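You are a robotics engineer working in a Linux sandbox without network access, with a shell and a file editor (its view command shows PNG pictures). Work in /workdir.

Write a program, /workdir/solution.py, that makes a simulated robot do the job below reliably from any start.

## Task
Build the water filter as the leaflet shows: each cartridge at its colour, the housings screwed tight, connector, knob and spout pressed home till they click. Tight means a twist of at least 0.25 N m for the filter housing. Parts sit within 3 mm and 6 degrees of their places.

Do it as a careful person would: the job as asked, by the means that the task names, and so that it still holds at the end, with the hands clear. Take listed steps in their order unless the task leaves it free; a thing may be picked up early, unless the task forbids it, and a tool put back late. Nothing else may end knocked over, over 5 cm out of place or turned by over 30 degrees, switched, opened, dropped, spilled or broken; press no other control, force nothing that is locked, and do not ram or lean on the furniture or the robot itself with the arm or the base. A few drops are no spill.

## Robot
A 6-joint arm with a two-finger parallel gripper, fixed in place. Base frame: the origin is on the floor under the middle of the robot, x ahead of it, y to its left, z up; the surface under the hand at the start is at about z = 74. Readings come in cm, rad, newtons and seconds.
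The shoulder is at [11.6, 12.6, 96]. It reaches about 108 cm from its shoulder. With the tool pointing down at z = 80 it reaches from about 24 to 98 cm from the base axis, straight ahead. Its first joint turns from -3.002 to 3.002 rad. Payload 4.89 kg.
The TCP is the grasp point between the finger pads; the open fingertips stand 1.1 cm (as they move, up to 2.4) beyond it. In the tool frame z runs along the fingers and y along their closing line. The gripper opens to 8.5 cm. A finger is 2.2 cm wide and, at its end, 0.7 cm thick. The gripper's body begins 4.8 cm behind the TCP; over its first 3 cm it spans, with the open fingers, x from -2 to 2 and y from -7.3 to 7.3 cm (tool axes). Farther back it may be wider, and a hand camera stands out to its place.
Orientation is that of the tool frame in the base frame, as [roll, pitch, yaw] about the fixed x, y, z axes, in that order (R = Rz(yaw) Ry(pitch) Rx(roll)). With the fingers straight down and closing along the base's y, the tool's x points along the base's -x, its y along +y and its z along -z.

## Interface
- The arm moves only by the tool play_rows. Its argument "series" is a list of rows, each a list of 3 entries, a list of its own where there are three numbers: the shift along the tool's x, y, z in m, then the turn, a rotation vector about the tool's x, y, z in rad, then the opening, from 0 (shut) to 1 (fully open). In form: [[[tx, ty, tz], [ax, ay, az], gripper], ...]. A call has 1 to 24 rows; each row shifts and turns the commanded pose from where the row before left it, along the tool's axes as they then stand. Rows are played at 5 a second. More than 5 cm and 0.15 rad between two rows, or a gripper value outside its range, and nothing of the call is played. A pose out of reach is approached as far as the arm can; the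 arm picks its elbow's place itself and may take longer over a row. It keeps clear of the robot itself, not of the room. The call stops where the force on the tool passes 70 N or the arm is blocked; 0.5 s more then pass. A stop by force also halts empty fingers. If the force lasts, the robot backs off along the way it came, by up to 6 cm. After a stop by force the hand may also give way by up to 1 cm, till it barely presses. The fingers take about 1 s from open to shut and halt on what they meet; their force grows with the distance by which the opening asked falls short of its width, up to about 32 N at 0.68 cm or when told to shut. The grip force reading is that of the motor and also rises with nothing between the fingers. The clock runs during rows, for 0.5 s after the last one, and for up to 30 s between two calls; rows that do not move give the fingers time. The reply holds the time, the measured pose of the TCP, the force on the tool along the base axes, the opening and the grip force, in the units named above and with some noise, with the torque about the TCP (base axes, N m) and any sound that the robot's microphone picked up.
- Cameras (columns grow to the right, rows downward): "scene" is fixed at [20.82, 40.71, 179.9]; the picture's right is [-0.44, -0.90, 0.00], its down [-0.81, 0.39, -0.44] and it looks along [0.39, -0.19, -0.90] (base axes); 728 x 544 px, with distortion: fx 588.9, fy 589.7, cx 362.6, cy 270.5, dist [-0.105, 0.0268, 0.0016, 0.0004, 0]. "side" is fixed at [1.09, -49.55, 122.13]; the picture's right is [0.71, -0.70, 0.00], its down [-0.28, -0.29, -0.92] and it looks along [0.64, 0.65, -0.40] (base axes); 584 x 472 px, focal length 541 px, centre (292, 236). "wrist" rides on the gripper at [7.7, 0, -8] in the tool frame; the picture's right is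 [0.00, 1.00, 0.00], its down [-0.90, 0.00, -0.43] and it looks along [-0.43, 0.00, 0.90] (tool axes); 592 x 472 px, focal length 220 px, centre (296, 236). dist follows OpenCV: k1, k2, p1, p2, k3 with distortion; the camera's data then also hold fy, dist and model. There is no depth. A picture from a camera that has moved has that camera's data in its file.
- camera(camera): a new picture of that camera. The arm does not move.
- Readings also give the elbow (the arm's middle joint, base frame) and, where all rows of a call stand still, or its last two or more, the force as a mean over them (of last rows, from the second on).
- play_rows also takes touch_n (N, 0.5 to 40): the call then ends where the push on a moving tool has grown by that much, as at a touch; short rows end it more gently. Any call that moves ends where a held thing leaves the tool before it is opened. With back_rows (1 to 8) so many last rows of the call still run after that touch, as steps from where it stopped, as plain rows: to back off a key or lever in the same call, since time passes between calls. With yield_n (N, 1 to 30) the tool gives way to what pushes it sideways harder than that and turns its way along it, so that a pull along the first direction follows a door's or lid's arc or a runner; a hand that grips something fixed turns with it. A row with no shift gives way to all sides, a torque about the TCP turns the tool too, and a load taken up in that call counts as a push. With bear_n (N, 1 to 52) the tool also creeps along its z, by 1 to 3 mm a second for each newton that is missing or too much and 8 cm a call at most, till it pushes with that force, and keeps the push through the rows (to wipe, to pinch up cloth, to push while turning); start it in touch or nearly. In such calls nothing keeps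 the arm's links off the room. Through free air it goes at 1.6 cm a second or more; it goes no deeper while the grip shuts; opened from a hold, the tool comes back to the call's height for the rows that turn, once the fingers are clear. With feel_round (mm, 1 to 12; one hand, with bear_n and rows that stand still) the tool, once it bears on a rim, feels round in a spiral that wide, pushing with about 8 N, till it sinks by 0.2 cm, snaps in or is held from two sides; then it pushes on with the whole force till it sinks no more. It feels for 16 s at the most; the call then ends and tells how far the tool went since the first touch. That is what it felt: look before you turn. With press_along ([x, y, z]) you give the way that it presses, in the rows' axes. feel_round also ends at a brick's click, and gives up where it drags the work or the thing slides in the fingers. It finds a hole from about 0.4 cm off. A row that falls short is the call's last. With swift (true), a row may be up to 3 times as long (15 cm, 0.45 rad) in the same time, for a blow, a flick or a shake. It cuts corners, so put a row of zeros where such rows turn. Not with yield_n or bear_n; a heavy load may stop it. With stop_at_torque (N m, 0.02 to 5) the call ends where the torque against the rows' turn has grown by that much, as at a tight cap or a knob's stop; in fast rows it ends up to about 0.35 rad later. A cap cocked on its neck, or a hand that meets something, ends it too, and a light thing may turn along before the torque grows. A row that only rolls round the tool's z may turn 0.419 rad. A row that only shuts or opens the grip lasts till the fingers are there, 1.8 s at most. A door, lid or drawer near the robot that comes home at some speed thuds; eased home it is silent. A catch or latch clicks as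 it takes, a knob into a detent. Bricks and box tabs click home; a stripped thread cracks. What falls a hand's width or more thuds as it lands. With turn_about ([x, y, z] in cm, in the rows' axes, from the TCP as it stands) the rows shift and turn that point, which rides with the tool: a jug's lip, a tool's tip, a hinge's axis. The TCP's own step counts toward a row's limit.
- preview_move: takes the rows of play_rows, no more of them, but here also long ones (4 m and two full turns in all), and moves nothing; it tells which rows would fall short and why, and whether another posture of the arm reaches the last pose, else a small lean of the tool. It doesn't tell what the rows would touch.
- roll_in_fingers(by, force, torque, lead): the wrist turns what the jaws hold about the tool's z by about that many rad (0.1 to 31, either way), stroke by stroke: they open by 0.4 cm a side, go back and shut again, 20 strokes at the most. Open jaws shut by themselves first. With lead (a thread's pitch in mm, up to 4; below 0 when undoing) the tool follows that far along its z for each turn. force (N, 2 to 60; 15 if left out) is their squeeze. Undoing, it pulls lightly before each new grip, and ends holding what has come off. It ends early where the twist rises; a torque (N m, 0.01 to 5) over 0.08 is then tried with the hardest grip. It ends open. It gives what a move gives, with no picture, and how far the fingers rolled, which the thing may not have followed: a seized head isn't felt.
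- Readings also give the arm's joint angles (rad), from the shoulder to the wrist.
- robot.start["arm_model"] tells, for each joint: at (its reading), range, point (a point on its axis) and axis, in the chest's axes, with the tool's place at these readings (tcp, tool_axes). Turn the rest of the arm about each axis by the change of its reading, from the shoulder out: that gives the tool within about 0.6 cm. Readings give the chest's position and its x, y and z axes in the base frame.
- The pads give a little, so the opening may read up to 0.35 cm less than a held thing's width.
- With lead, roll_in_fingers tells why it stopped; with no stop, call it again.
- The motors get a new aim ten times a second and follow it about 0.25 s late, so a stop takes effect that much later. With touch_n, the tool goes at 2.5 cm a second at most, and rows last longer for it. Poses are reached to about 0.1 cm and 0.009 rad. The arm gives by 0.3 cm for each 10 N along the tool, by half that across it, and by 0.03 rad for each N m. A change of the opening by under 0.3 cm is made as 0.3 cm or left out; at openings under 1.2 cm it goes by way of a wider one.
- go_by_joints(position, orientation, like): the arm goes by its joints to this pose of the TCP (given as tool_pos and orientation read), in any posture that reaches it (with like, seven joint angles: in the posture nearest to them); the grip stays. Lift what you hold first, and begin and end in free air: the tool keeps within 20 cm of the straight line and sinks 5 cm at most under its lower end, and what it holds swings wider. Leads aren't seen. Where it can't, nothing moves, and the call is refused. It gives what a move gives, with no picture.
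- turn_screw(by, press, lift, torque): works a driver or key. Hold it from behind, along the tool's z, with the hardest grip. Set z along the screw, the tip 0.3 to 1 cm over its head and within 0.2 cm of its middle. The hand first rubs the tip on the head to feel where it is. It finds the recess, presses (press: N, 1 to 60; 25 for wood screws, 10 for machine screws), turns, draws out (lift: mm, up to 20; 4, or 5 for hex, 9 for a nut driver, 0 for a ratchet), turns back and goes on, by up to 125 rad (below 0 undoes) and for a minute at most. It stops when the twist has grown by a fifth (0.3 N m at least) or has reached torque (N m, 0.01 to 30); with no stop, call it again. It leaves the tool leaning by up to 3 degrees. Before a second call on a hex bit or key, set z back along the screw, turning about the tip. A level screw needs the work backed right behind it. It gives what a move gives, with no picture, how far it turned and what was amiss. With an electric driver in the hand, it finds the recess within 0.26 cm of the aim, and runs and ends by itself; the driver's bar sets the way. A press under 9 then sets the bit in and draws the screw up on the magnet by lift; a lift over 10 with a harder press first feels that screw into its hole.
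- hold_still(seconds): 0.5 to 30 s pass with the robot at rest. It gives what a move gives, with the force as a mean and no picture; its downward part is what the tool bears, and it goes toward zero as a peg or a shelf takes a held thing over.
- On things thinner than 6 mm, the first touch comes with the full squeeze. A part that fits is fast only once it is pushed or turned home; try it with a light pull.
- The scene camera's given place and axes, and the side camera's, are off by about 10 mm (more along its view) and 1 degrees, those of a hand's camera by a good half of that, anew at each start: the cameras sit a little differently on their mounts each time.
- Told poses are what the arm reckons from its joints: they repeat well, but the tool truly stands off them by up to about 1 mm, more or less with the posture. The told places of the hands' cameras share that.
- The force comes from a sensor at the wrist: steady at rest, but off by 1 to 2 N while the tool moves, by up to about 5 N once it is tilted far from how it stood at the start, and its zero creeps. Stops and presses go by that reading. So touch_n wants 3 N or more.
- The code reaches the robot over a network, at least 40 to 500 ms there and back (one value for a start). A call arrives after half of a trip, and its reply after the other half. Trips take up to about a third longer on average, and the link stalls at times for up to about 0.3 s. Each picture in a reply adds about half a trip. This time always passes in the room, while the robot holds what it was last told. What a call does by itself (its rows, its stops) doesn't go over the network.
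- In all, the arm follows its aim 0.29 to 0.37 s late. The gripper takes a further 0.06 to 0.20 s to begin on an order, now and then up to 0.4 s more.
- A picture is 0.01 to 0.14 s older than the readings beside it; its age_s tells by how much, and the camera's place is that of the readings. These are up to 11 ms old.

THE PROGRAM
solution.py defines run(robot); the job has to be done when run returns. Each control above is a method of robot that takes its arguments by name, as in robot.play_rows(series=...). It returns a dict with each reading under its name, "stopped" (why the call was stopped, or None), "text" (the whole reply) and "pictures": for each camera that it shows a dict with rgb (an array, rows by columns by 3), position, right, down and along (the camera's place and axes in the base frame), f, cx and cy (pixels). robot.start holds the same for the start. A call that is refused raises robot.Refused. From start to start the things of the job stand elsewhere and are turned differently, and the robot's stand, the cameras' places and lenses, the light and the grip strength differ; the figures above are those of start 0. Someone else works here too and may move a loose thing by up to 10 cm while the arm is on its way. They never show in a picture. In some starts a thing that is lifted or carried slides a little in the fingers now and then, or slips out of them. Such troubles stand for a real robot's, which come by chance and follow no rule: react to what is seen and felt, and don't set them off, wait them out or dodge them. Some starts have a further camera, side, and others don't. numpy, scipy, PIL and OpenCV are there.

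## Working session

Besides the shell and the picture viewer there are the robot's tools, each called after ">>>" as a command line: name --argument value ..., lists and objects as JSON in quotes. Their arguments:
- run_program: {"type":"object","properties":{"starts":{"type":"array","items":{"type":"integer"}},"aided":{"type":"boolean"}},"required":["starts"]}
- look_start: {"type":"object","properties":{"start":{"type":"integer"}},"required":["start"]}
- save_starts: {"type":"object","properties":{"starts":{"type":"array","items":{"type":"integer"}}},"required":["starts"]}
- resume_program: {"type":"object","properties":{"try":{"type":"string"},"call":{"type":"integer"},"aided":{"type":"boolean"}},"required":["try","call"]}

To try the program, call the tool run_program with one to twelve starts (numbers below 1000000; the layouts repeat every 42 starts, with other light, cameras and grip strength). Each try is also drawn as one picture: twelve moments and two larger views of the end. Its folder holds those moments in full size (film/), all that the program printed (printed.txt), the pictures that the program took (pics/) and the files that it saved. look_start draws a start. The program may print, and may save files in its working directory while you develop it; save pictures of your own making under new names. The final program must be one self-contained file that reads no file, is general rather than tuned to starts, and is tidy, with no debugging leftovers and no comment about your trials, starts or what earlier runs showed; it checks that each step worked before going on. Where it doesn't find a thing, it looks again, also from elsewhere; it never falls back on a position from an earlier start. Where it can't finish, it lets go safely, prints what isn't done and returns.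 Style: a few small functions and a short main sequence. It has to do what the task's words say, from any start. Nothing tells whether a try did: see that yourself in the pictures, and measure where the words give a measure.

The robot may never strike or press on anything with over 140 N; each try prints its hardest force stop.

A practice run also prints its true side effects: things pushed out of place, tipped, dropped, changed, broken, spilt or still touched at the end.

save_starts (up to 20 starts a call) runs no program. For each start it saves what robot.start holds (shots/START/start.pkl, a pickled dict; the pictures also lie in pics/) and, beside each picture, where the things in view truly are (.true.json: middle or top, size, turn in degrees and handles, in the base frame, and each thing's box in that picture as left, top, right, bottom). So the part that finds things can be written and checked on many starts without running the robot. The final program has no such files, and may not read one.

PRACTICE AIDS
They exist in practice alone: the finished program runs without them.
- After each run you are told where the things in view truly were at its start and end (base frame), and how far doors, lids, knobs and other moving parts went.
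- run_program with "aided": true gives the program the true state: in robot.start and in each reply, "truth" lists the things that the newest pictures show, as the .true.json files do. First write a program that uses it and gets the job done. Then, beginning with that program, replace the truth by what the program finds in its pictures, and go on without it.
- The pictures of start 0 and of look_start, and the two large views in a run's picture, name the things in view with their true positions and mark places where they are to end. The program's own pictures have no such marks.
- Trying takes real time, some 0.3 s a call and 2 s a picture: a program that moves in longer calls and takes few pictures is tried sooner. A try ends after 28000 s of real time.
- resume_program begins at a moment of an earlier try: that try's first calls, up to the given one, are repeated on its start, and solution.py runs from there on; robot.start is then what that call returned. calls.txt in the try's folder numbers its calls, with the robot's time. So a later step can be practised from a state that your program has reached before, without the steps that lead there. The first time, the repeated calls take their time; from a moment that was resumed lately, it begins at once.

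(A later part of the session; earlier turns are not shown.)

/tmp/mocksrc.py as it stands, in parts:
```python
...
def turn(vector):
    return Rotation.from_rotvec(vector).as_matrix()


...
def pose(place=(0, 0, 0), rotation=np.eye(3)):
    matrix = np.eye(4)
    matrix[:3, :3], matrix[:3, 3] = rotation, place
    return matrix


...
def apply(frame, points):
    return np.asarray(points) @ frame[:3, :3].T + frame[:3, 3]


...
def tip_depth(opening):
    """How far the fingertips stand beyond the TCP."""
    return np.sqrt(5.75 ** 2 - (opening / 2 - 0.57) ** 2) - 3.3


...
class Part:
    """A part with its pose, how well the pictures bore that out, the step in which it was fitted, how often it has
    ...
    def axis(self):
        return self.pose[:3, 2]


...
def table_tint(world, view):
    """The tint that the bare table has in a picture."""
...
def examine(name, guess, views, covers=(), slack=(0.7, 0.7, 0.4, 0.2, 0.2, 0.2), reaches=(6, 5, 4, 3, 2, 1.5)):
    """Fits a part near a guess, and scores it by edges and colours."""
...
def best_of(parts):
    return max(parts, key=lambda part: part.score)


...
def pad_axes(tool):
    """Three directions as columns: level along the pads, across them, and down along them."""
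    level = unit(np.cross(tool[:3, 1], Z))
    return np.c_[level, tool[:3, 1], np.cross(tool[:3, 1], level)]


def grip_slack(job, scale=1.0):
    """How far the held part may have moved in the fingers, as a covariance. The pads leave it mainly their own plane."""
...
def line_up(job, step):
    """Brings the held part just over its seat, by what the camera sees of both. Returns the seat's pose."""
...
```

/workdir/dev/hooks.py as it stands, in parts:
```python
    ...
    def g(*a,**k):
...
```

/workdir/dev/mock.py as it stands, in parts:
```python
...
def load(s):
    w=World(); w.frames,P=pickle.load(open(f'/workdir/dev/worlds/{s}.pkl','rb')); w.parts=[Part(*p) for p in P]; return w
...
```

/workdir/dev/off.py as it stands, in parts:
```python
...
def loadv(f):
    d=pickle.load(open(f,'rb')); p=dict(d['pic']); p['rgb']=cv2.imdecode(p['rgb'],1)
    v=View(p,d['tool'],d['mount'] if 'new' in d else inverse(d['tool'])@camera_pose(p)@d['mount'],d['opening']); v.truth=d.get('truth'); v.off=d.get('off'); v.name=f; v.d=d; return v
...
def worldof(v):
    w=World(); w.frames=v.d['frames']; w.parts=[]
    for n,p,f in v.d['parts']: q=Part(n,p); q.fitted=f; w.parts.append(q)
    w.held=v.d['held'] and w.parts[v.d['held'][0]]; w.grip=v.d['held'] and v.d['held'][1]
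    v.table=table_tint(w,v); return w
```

```bash
cd /workdir/dev && for s in 224 225 226 227 228 229 230 231 232 233 234; do echo -n "$s: "; awk '/tap_in touch/{n++} /tapped in|NOT TAPPED/{printf "%d%s ", n, ($0~/NOT/?"N":""); n=0} /NOT INSERTED/{printf "(miss) "}' ../runs/024_start$s/log.txt; echo; done; cat > m94.py <<'E'
from off import *
import types
def job_of(v,part,grip):
    return types.SimpleNamespace(arm=types.SimpleNamespace(pose=v.tool,opening=v.opening),held=part,grip=grip)
fs=sorted(glob.glob('../runs/024_start*/v*line_up.pkl')); L=[]
for f in fs:
    d=pickle.load(open(f,'rb'))
    if d['held'] and d['parts'][d['held'][0]][0]=='spout': L.append(f)
ang=np.arange(-10,10.1,1.25)
for f in L[int(sys.argv[1])::2]:
    v=loadv(f); d=v.d; w=worldof(v); v.table=table_tint(w,v); g=d['held'][1]
    T=[t for t in v.truth or [] if t['name']=='filter spout']
    if not T or abs(g[1,0])>.5 and '235' not in f and int(f[17:20])>227: continue
    P=v.tool@g; level=pad_axes(v.tool)[:,0]; sc=[]; al=[]
    pinch=apply(v.tool,(tip_depth(v.opening)-1)*Z); arm_=pinch[2]-apply(P,[0,-2.8,8])[2]
    for e in ang:
        G=pose(pinch,turn(np.radians(e)*v.tool[:3,1]))@pose(-pinch)@P; p=Part('spout',G)
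        r=examine('spout',p.pose,[v],slack=grip_slack(job_of(v,p,g)),reaches=(5,4,3,2,1.5)); sc.append(r)
    b=best_of(sc); tilt=lambda r:np.degrees(np.arcsin(r.axis@level))
    print(f[17:25],'side' if abs(g[1,0])<.5 else 'std ','T%2d c%5.2f'%(T[0]['tilt'],(np.array(T[0]['centre'])-apply(P,[0,-2.8,8]))@level),'mid %5.1f best %5.1f'%(tilt(sc[8]),tilt(b)),' '.join('%2d'%(100*s.score) for s in sc),flush=True)
E
(timeout 550 python3 m94.py 0 > o0.txt & timeout 550 python3 m94.py 1 > o1.txt; wait); sort o0.txt o1.txt | grep -v "^23[0-4].*XX"
```

```text
224: 0 1 
225: 0 1 
226: 8 
227: 0 1 
228: 23 2 0 
229: 0 0 
230: 0 0 
231: 2 0 
232: 0 0 
233: 0 0 
234: 0 1 
224/v153 side T 1 c-0.02 mid   0.1 best  -0.7 46 44 46 48 48 48 57 56 54 55 52 52 47 44 43 37 36
224/v156 side T 0 c-0.01 mid  -0.2 best  -1.2 49 54 55 57 58 56 60 60 57 59 54 51 48 45 42 42 39
224/v160 std  T 0 c 0.10 mid  -0.6 best  -3.4 16 14 16 16 18 21 19 18 16 15 14 13 15 12 11 18 14
224/v161 std  T 0 c 0.11 mid   0.9 best  -0.8 23 24 25 27 28 27 36 36 33 33 32 23 24 24 25 26 21
225/v136 side T 2 c-0.07 mid   1.6 best   2.6 31 41 41 48 50 51 49 55 56 58 56 57 58 55 55 54 46
225/v137 side T 1 c 0.01 mid   0.1 best  -0.7 54 50 57 57 55 62 64 64 63 57 58 59 59 51 46 41 42
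225/v141 std  T 0 c 0.05 mid  -0.3 best  -0.9 33 26 33 31 48 46 51 62 54 52 38 29 27 27 21 28 27
225/v142 std  T 0 c 0.06 mid  -0.4 best  -1.0 29 37 33 34 44 44 57 55 55 52 51 26 24 26 23 28 28
226/v175 side T 1 c-0.26 mid  -0.5 best  -0.2 45 48 51 56 57 55 54 55 55 57 54 49 51 48 43 40 32
226/v176 side T 1 c-0.26 mid  -0.1 best  -4.0 52 46 51 50 52 56 56 55 54 53 54 55 54 50 48 45 37
227/v152 side T 2 c-0.19 mid  -0.1 best  -0.1 48 48 55 52 51 51 57 60 61 59 59 57 56 43 45 44 41
227/v153 side T 2 c-0.07 mid   0.0 best   3.4 56 55 55 55 55 55 52 49 49 49 56 55 60 56 53 52 45
227/v157 std  T 0 c 0.07 mid  -0.0 best  -2.0 32 43 44 49 56 54 69 67 61 63 63 58 36 32 35 34 31
227/v158 std  T 0 c 0.01 mid  -0.3 best  -0.3 47 46 43 47 51 58 67 68 68 67 53 37 40 42 38 34 35
228/v156 side T 1 c-0.25 mid  -1.8 best   0.1 38 38 38 35 34 35 37 42 44 46 45 45 43 40 37 27 25
228/v157 side T 3 c-0.38 mid  -0.1 best   2.3 36 36 34 37 39 41 45 49 50 51 52 53 53 49 48 41 28
228/v171 side T 1 c-0.16 mid   0.0 best   0.0 43 50 52 52 52 53 50 48 58 58 57 54 50 44 38 32 31
228/v172 side T 1 c-0.25 mid   0.9 best   0.5 33 39 41 43 43 40 41 53 52 52 50 46 45 41 37 33 25
229/v150 side T 2 c 0.28 mid  -1.0 best  -4.1 42 41 46 56 54 53 52 45 47 47 45 46 44 40 37 39 38
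229/v151 side T 1 c 0.21 mid  -1.1 best  -2.6 45 45 44 46 45 49 48 48 44 44 44 36 38 38 34 33 39
230/v175 side T 1 c 0.03 mid   1.0 best   2.8 49 50 51 52 50 52 49 53 47 48 51 54 50 51 43 40 36
230/v176 side T 0 c 0.05 mid   0.3 best   0.8 51 52 52 52 51 45 54 53 54 55 53 51 52 50 41 38 34
231/v182 side T 1 c-0.15 mid  -0.8 best  -1.2 54 55 56 62 63 62 62 70 69 61 59 60 59 57 57 41 39
231/v183 side T 2 c-0.15 mid   0.4 best  -0.9 51 52 57 61 60 60 63 70 64 64 61 57 59 57 58 47 43
232/v147 side T 2 c-0.12 mid   1.5 best   2.0 50 49 53 55 57 57 58 58 61 62 59 60 61 59 59 55 44
232/v148 side T 1 c-0.05 mid   0.5 best  -0.5 46 60 60 60 54 62 65 63 63 64 62 64 60 53 45 42 37
233/v156 side T 2 c 0.19 mid  -0.7 best  -4.3 29 39 46 42 52 43 46 49 47 47 45 49 44 40 39 37 35
233/v157 side T 1 c 0.16 mid  -0.2 best   1.2 36 47 46 47 47 47 45 42 44 43 48 45 42 42 42 38 43
234/v162 side T 1 c 0.01 mid   0.9 best   1.1 30 28 39 40 41 39 37 48 58 58 58 58 57 43 43 45 33
234/v163 side T 0 c-0.05 mid   0.1 best  -0.4 34 36 43 41 46 49 54 60 59 58 58 57 40 43 42 28 19
235/v146 side T 1 c-0.12 mid  -0.6 best  -5.6 61 63 63 63 63 63 52 46 45 45 46 41 44 38 39 40 42
235/v147 side T 2 c-0.11 mid  -0.1 best   0.6 50 53 54 54 54 49 53 47 54 55 49 49 53 48 48 42 42
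235/v148 side T 7 c-0.44 mid   2.3 best   7.2 47 34 32 34 37 37 39 40 49 51 52 52 58 59 60 60 56
235/v149 side T 7 c-0.48 mid   0.1 best   9.3 46 46 45 45 40 43 44 45 44 44 54 53 58 59 60 61 63
235/v152 side T 8 c-0.63 mid   0.8 best  10.4 54 49 53 52 50 42 47 46 47 46 46 53 53 57 59 64 65
235/v153 side T 7 c-0.48 mid  -0.6 best   8.2 49 48 50 48 45 45 43 46 45 47 50 51 61 64 63 62 61
235/v156 side T 7 c-0.42 mid  -0.4 best   5.8 35 36 34 39 42 41 42 44 48 49 56 54 63 64 62 61 59
235/v157 side T 7 c-0.38 mid  -0.3 best   7.0 49 45 45 46 48 47 44 41 43 43 46 61 62 60 63 60 58
235/v160 side T 9 c-0.53 mid   0.5 best   7.5 42 44 42 45 51 52 54 57 59 59 55 55 58 65 66 67 65
235/v161 side T 9 c-0.43 mid   2.2 best   7.9 48 47 47 47 48 49 49 52 59 60 60 62 65 64 62 61 66
235/v164 side T 8 c-0.43 mid  -1.1 best   5.6 47 45 52 50 51 52 51 50 52 50 52 54 60 62 60 53 53
235/v165 side T 8 c-0.48 mid  -0.4 best   7.3 51 49 50 49 54 56 56 55 52 52 56 61 61 63 62 62 64
235/v176 side T 1 c-0.19 mid  -1.0 best  -5.1 50 51 52 51 50 50 49 51 48 46 47 46 50 47 47 48 48
235/v177 side T 2 c-0.24 mid  -0.1 best  -3.7 45 46 45 49 51 53 50 49 44 46 45 45 45 43 47 43 43
235/v178 side T 5 c-0.60 mid   0.6 best   8.8 44 45 46 45 44 48 48 48 52 52 48 47 49 53 57 57 57
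235/v179 side T 5 c-0.57 mid   0.6 best   6.2 42 42 37 42 42 45 47 47 48 50 55 53 56 57 56 51 48
235/v180 side T 7 c-0.78 mid   1.2 best  10.0 42 43 44 46 42 45 43 48 50 50 47 50 51 49 52 54 53
235/v181 side T 6 c-0.68 mid   0.5 best   7.4 45 44 47 47 47 46 52 51 51 50 53 51 52 55 56 48 45
235/v198 side T 1 c-0.02 mid   0.4 best   1.8 38 37 42 44 39 45 50 54 53 53 55 55 56 55 52 54 51
235/v199 side T 1 c 0.03 mid   0.4 best   1.0 49 53 52 53 52 59 62 60 60 64 61 58 59 61 56 46 45
```

```bash
cd /workdir; cat dev/src/70_work.py
```

```text
# ---------------------------------------------------------------- handling

def loose_parts(job, step):
    """The loose parts of a step's kind, the handiest first."""
    home = apply(job.world.frames["base"], step.home)
    return sorted((part for part in job.world.parts if part.name == step.name and not part.fitted),
                  key=lambda part: (np.linalg.norm(part.place - home) > 5, part.snags, abs(part.axis[2]) < 0.7,
                                    np.linalg.norm(part.place - SHOULDER)))


def find_loose(job, step):
    """A loose part of the step's kind, and close pictures of it."""
    if not loose_parts(job, step):
        search_everywhere(job, step.name)
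    for offsets in ([(-3, 7), (-3, -7)], [(-11, -4), (2, 5)]) * 3:
        for part in loose_parts(job, step)[:1]:
            views = inspect(job, part, offsets)
            if views:
                return part, views
    del job.world.misses[:1]
    raise Setback(f"the {step.name} was not found")


def missed(job, part, how):
    """Notes that a part could not be had where it was seen. Returns the setback."""
    part.snags += 1
    job.world.misses.append((part.name, part.place))
    return Setback(f"the {part.name} {how}")


def holding(job):
    return job.held is not None and job.arm.opening > KINDS[job.held.name].width - 0.4


def check_hold(job):
    if not holding(job):
        raise Setback(f"the {job.held.name} slipped out of the fingers")


def draw_out(job, way):
    """Lifts the held part, but lets go of it where it is stuck."""
    stuck, part = job.arm.feel(shifted(job.arm.aim, way), 10), job.held
    check_hold(job)
    if stuck:
        let_go(job)
        raise missed(job, part, "is stuck")


def pick(job, grasp, views):
    """Grips a part, after a last look from right above it. For thin parts the fingers go a little lower than they seem to lie."""
    arm, part, width = job.arm, grasp.part, KINDS[grasp.part.name].width
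    arm.asked = min(width + grasp.gap, FULL_OPENING)
    job.travel(drawn_in(shifted(grasp.tool, HOVER * Z)))
    view, covers = job.snap(), job.world.covers(part.place, part)
    slack = (0.1, 0.1, 0.04, 0.01, 0.01, 0.01)
    seen = examine(part.name, part.pose, views + [view], covers, slack, (4, 3, 2, 1.5))
    if examine(part.name, seen.pose, [view], covers, slack, (3, 2)).score < 0.22 and not part.snags and part.shape is not SPOUT:
        part.snags += 1
        raise Setback(f"the {part.name} is no longer there")
    goal = seen.pose @ inverse(part.pose) @ grasp.tool
    arm.settle(shifted(goal, min(HOVER - 1, part.shape.radius * 2 + 1) * Z))
    deeper = {"seal": 0.22, "spout": 0.4 * min(part.snags, 3)}.get(part.name, 0)
    if arm.feel(shifted(goal, -deeper * Z), 4) and arm.pose[2, 3] > goal[2, 3] + 0.3:
        raise missed(job, part, "has something in the way of the fingers")
    arm.grip(max(width - 1.2, 0))
    if abs(arm.opening - width) > 0.4:
        raise missed(job, part, "did not come between the fingers")
    job.held, job.grip, job.searched = part, inverse(arm.pose) @ goal @ grasp.grip, []
    job.grip[1, 3] = grasp.grip[1, 3]


def tool_for(job, frame, above=0.0):
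    """The tool pose that puts the held part at a frame, or some way above it."""
    return shifted(frame @ inverse(job.grip), above * Z)


def let_go(job, rise=HOVER):
    """Opens the fingers and lifts them off. They leave the spout lengthwise, since one may be under its arc."""
    arm, part, job.held = job.arm, job.held, None
    part.pose = arm.pose @ job.grip
    arm.grip(KINDS[part.name].width + 0.9)
    clear = shifted(arm.aim, -3.5 * arm.aim[:3, 2] if part.shape is SPOUT else 0.5 * Z)
    arm.move(clear, drawn_in(shifted(clear, (rise - 0.5) * Z)))


def set_down(job, goal):
    """Sets the held part on the table."""
    job.travel(tool_for(job, goal, 4))
    check_hold(job)
    follow_grip(job, job.snap())
    job.arm.move(tool_for(job, goal, 0.8))
    job.arm.feel(tool_for(job, goal, -SETTLING - 0.5), 3, 0.2)
    check_hold(job)
    let_go(job)


def poke(job, start, *strokes, opening=0.0):
    """Lowers the fingers to a pose or onto what lies there, makes gentle strokes, and lifts them off."""
    arm = job.arm
    arm.asked = opening
    job.travel(drawn_in(shifted(start, HOVER * Z)))
    arm.settle(shifted(start, 3 * Z))
    arm.feel(start, 4, 0.3)
    for way in strokes:
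        if arm.feel(shifted(arm.aim, way), 9, 0.3):
            break
    arm.move(drawn_in(shifted(arm.aim, HOVER * Z)))


def seal_pokes(seal, home):
    """Yields (fingertip, direction, strokes, opening) for a seal that lies partly over its neck: pushes toward the neck
    while it is far off, then a stroke that draws its high side over the rim, then a press with a finger on either side."""
    offset, high = (seal.place - home) * [1, 1, 0], heading(bearing(-seal.axis * seal.axis[2]))
    for way in [heading(bearing(offset) + swerve) for swerve in (0, 0.5, -0.5, 0.9, -0.9)]:
        if offset @ way > 0.42:
            yield home + (offset @ way + 3.8) * way - 0.3 * Z, way, [-(offset @ way + 0.35) * way, 0.3 * way], 0.0
    if 2.6 * abs(seal.axis[2]) + offset @ high < 2.25 + 0.3 * (seal.snags % 2):
        yield home + 2.3 * high + 2.2 * Z, high, [0.75 * high - 0.7 * Z, -0.5 * Z], 0.0
    yield home + 2.6 * Z, high, [-2.5 * Z], 4.85


def ease_seal(job, seal, home):
    """Works a seal further onto its neck, in the first way that the fingers have room for."""
    seal.snags += 1
    for tip, way, strokes, opening in seal_pokes(seal, home):
        for start in islice(poking(job.world, tip, way), 1):
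            if job.world.room(apply(start, finger_points(opening)) + 0.35 * Z, seal).min() > 0.15:
                return poke(job, start, *strokes, opening=opening)


def nudge(job, part):
    """Moves a part on a little that the fingers have no room to grip."""
    plan = plan_nudge(job.world, part)
    if plan is None:
        raise missed(job, part, "lies where it can't be gripped")
    poke(job, *plan)
    part.pose = shifted(part.pose, plan[1] * [0.6, 0.6, 0])


def take(job, step, part, views):
    """Takes a part, or brings it nearer to that. Returns whether it is now held so that it can go to its seat."""
    grasp = plan_grasp(job.world, part, step)
    if grasp.tool is None:
        part.snags += 1
        if part.snags > 1:
            nudge(job, part)
        return False
    standing_spout = part.shape is SPOUT and part.axis[2] > 0.95
    pick(job, grasp, views)
    job.seat = inverse(job.world.frames["base"]) @ grasp.goal
    job.facing_front = standing_spout and job.seat[0, 0] > 0.99
    draw_out(job, 2.5 * (part.axis if standing_spout else Z))
    if not grasp.seats:
        set_down(job, grasp.goal)
    return grasp.seats


def fetch(job, step):
    """Returns a part for the step. Either it is held and ready for its seat, or it rests there under the hand."""
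    for _ in range(9):
        part, views = find_loose(job, step)
        home = apply(job.world.frames["base"], step.home)
        there = not step.push and level_distance(part.place, home) < 0.5 and part.snags % 5 < 4
        if there and abs(part.axis[2]) > np.cos(0.09) and part.place[2] - home[2] < (1.4 if part.shape is HOUSING else 0.3):
            part.snags += 1
            job.travel(rolled(part.place + (part.shape.top + HOVER) * Z, -Z, 0))
            return part
        if part.shape is SEAL and level_distance(part.place, home) < 2.1 and part.snags % 10 < 9:
            ease_seal(job, part, home)
        elif take(job, step, part, views):
            return part
    raise missed(job, part, "could not be taken the right way up")


# ---------------------------------------------------------------- fitting the parts

def line_up(job, step):
    """Brings the held part just over its seat, by what the camera sees of both. Returns the seat's pose."""
    frames = job.world.frames
    for above, go in ((step.lead + 4, job.travel), (step.lead + 1.2, lambda tool: job.arm.feel(tool, 6))):
        go(tool_for(job, frames["base"] @ job.seat, above))
        check_hold(job)
        view = job.snap()
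        askew = not follow_grip(job, view) and step.name == "seal"
        if not follow_base(job, [view]):
            refind_base(job)
            job.travel(tool_for(job, frames["base"] @ job.seat, step.lead + 4))
        tool = tool_for(job, frames["base"] @ job.seat)
        if askew or body_clearance(job.world, tool, job.held) < 0.2 or not reachable(tool):
            raise Setback(f"the {step.name} has turned in the fingers")
    job.arm.settle(tool_for(job, frames["base"] @ job.seat, step.lead + 0.4))
    return frames["base"] @ job.seat


def short_of(job, goal):
    """How far the held part stands above a pose."""
    return (job.arm.pose @ job.grip)[2, 3] - goal[2, 3]


def lower(job, goal, height, force, step):
    """Moves the held part straight to a height above a pose. Returns whether it met something on the way."""
    met = job.arm.feel(shifted(job.arm.aim, (height - short_of(job, goal)) * Z), force, step)
    check_hold(job)
    return met


def insert(job, step, goal, spiral):
    """Lowers the held part into its seat, and presses it till it clicks where it is that kind. Returns whether it is home."""
    arm, clicks = job.arm, job.arm.clicks
    met = arm.feel(tool_for(job, goal, step.lead - 0.8), 4, 0.2)
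    check_hold(job)
    if step.push and not met:
        arm.feel(tool_for(job, goal), 4, 0.3)
    if step.push or met and short_of(job, goal) > step.lead - 0.55:
        arm.play([arm.aim] * 4, bear_n=step.push or 6, feel_round=spiral, press_along=(-arm.aim[2, :3]).tolist())
    if step.push:
        if arm.clicks == clicks and short_of(job, goal) < 0.6:
            lower(job, goal, -1.2, step.push, 0.1)
        return arm.clicks > clicks
    if short_of(job, goal) > 0.25 or not met:
        lower(job, goal, -0.3, 4, 0.4)
    check_hold(job)
    return short_of(job, goal) < max(step.lead / 3, 0.35)


def tap_in(job, step, goal):
    """Taps the spout's foot round the socket's mouth, mainly along the pads. Returns whether it has entered."""
    spots = [0.16 * np.array([column + row % 2 / 2, 0.87 * row]) for column, row in product(range(-4, 5), range(-2, 3))]
    for spot in sorted(spots, key=lambda spot: np.hypot(spot[0], 1.6 * spot[1]))[:25]:
        above = short_of(job, goal) + 0.35 * spot.any()
        aside = shifted(goal, pad_axes(job.arm.pose)[:, :2] @ spot)
        job.arm.move(shifted(job.arm.aim, 0.35 * spot.any() * Z), tool_for(job, aside, above))
        lower(job, goal, step.lead - 0.9, 5, 0.2)
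        if short_of(job, goal) < step.lead - 0.6:
            return True
    return False


def insert_spout(job, step, goal):
    """The spout is too long for feeling round under pressure, which would swing it in the fingers. It is pressed home
    only where it surely faces the front. Otherwise it is left standing, to be taken anew."""
    clicks, spout = job.arm.clicks, job.held
    if not tap_in(job, step, goal) or lower(job, goal, 0.7, 5, 0.3) and short_of(job, goal) > 1.05:
        return False
    for force in (step.push, step.push + 7) if job.facing_front else ():
        lower(job, goal, -1.3, force, 0.1)
        if job.arm.clicks > clicks:
            return True
    let_go(job)
    spout.pose = shifted(goal, 0.4 * Z)
    raise Setback("the spout stands loose in its socket")


def drop_seal(job, goal):
    """Hooks the seal's far side over the neck, draws it back, and lowers it till the inner finger nearly touches the rim."""
    outward = unit((goal[:3, 3] - tool_for(job, goal)[:3, 3]) * [1, 1, 0])
    dipped = pose(goal[:3, 3] - 0.4 * Z, turn(0.12 * np.cross(Z, outward)) @ goal[:3, :3])
    job.arm.settle(tool_for(job, shifted(dipped, 0.08 * outward), 0.7))
    job.arm.feel(tool_for(job, shifted(dipped, 0.08 * outward), 0.15), 3, 0.2)
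    job.arm.feel(tool_for(job, shifted(dipped, -0.08 * outward), -0.2), 3, 0.1)


def seat(job, step):
    """Puts the held part in its seat, lining it up anew where it does not go in."""
    if step.name == "seal":
        return drop_seal(job, line_up(job, step))
    for spiral in (3, 4, 5):
        goal = line_up(job, step)
        if insert_spout(job, step, goal) if step.name == "spout" else insert(job, step, goal, spiral):
            return
        draw_out(job, max(step.lead + 1 - short_of(job, goal), 1) * Z)
    raise Setback(f"the {step.name} did not go home")


def grip_housing(job, place, roll):
    """Turns the open hand to one end of its range, and takes a housing by its top. Returns the twist that reads idle."""
    arm = job.arm
    arm.grip(KINDS["housing"].width + 1.0)
    arm.move(rolled(place + 4.0 * Z, -Z, roll_of(arm.aim)))
    arm.roll(roll - roll_of(arm.aim), 0.41)
    idle = arm.twist
    arm.grip(0)
    if abs(arm.opening - KINDS["housing"].width) > 0.4:
        raise Setback("the fingers did not get the housing")
    return idle


def tighten(job, idle):
    """Turns slowly till the housing resists, then in small steps. Returns whether it is tight, or the wrist at its end."""
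    arm, met = job.arm, False
    for _ in range(40):
        if arm.twist - idle > TIGHT or roll_of(arm.pose) > 2.8:
            break
        met = met or arm.twist - idle > 0.15
        if met:
            arm.roll(0.02, 0.03, bear_n=12)
        else:
            met = bool(arm.roll(min(0.7, 2.85 - roll_of(arm.pose)), 0.03, bear_n=12, stop_at_torque=0.15))
    return arm.twist - idle > TIGHT


def screw(job, housing, place):
    """Screws down a housing that stands on its neck, stroke by stroke. Where it binds early, it is undone again."""
    arm, tight = job.arm, False
    while not tight and housing.turned < 2 * THREAD_TURN:
        idle = grip_housing(job, place - min(housing.turned, THREAD_TURN) * THREAD_PITCH / (2 * np.pi) * Z, -2.8)
        quick = min(5.6, THREAD_TURN - 1.5 - housing.turned)
        if quick < 1 or arm.roll(quick, 0.35, bear_n=6, stop_at_torque=0.2) or quick < 5:
            tight = tighten(job, idle)
        housing.turned += roll_of(arm.pose) + 2.8
    if tight and housing.turned > 0.7 * THREAD_TURN:
        return arm.grip(KINDS["housing"].width + 1.0)
    for _ in range(int(housing.turned / 5.6) + 1 if tight else 0):
        grip_housing(job, place, 2.8)
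        arm.roll(-5.6, 0.35)
    housing.turned, housing.snags = 0.0, housing.snags + 1
    raise Setback("the housing did not take its thread")


def fit_part(job, step):
    """Does one step. A click or the twist proves the parts that go fast; the others are checked with the camera."""
    part = job.held or fetch(job, step)
    if job.held:
        seat(job, step)
        part.fitted = step if step.push else None
        let_go(job, 0.5 if part.shape is HOUSING else HOVER)
    if part.shape is HOUSING:
        screw(job, part, seat_of(job.world, step)[:3, 3])
        part.fitted = step
        job.arm.move(shifted(job.arm.aim, HOVER * Z))
    if part.fitted:
        part.pose = job.world.frames["base"] @ pose(step.home)
        follow_base(job, [job.snap()], (0.3, 0.3, 0.05, 0.001, 0.001, 0.03), (8, 6, 4, 3, 2, 1.5))
    elif confirm(job, step, part, [job.snap()]):
        part.fitted = step
    else:
        raise Setback(f"the {step.name} does not sit right")


def put_aside(job):
    """Sets the held part on the bench: on an end if the hand can stand so, else as it is held."""
    part, held = job.held, (job.arm.pose @ job.grip)[:3, :3]
    level = swing(held[:, 2] * np.copysign(1, held[2, 2]), Z) @ held
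    for rotation, spot, angle in product((level, held), bench(job.world, part)[:5], TURNS):
        goal = pose(spot - (part.shape.skin @ rotation[2]).min() * Z, turn(angle * Z) @ rotation)
        if all(reachable(tool, 2) and body_clearance(job.world, tool, part) > 1 for tool in (tool_for(job, goal), tool_for(job, goal, HOVER))):
            return set_down(job, goal)
    raise Setback(f"there is no room to put the {part.name} down")


def recover(job, failures):
    """Frees the hand after a setback, and looks for a part that was lost. The spout, which can't stand, is kept a while."""
    arm, part, place = job.arm, job.held, job.arm.pose[:3, 3] * [1, 1, 0] + TABLE * Z
    arm.grip(arm.asked)
    if not holding(job):
        job.held = None
        job.world.parts = [other for other in job.world.parts if other is not part]
        arm.grip(arm.opening + 1.0)
    arm.play(line(arm.aim, drawn_in(shifted(arm.aim, np.clip(TABLE + 30 - arm.aim[2, 3], 0, 3) * Z))))
    if job.held and (part.shape is not SPOUT or failures > 2):
        put_aside(job)
    elif part and not job.held:
        search_near(job, place)
        audit(job)


def open_steps(job):
    return [step for step in STEPS if not any(part.fitted is step for part in job.world.parts)]


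def build(job):
    """Takes the steps in their order, with several attempts at each."""
    failures, checked = 0, False
    while open_steps(job):
        try:
            if failures:
                recover(job, failures)
            if open_steps(job)[0].name == "housing" and not checked:
                audit(job)
                checked = True
            fit_part(job, open_steps(job)[0])
            failures, job.world.misses = 0, []
        except Exception:
            failures += 1
            if failures > 9:
                raise


def withdraw(job):
    """Puts down what the hand still holds, and takes the hand away from the work."""
    if holding(job):
        put_aside(job)
    if job.surveys:
        job.travel(rest_pose(job.world))


def run(robot):
    job = Job(robot)
    for stage in ((take_stock, build), (withdraw,)):
        try:
            for work in stage:
                work(job)
        except Exception as reason:
            print(f"Stopped because {reason}.")
    left = open_steps(job)
    print(f"Not done: {', '.join(step.name for step in left)}." if left else "The filter is built.")
```

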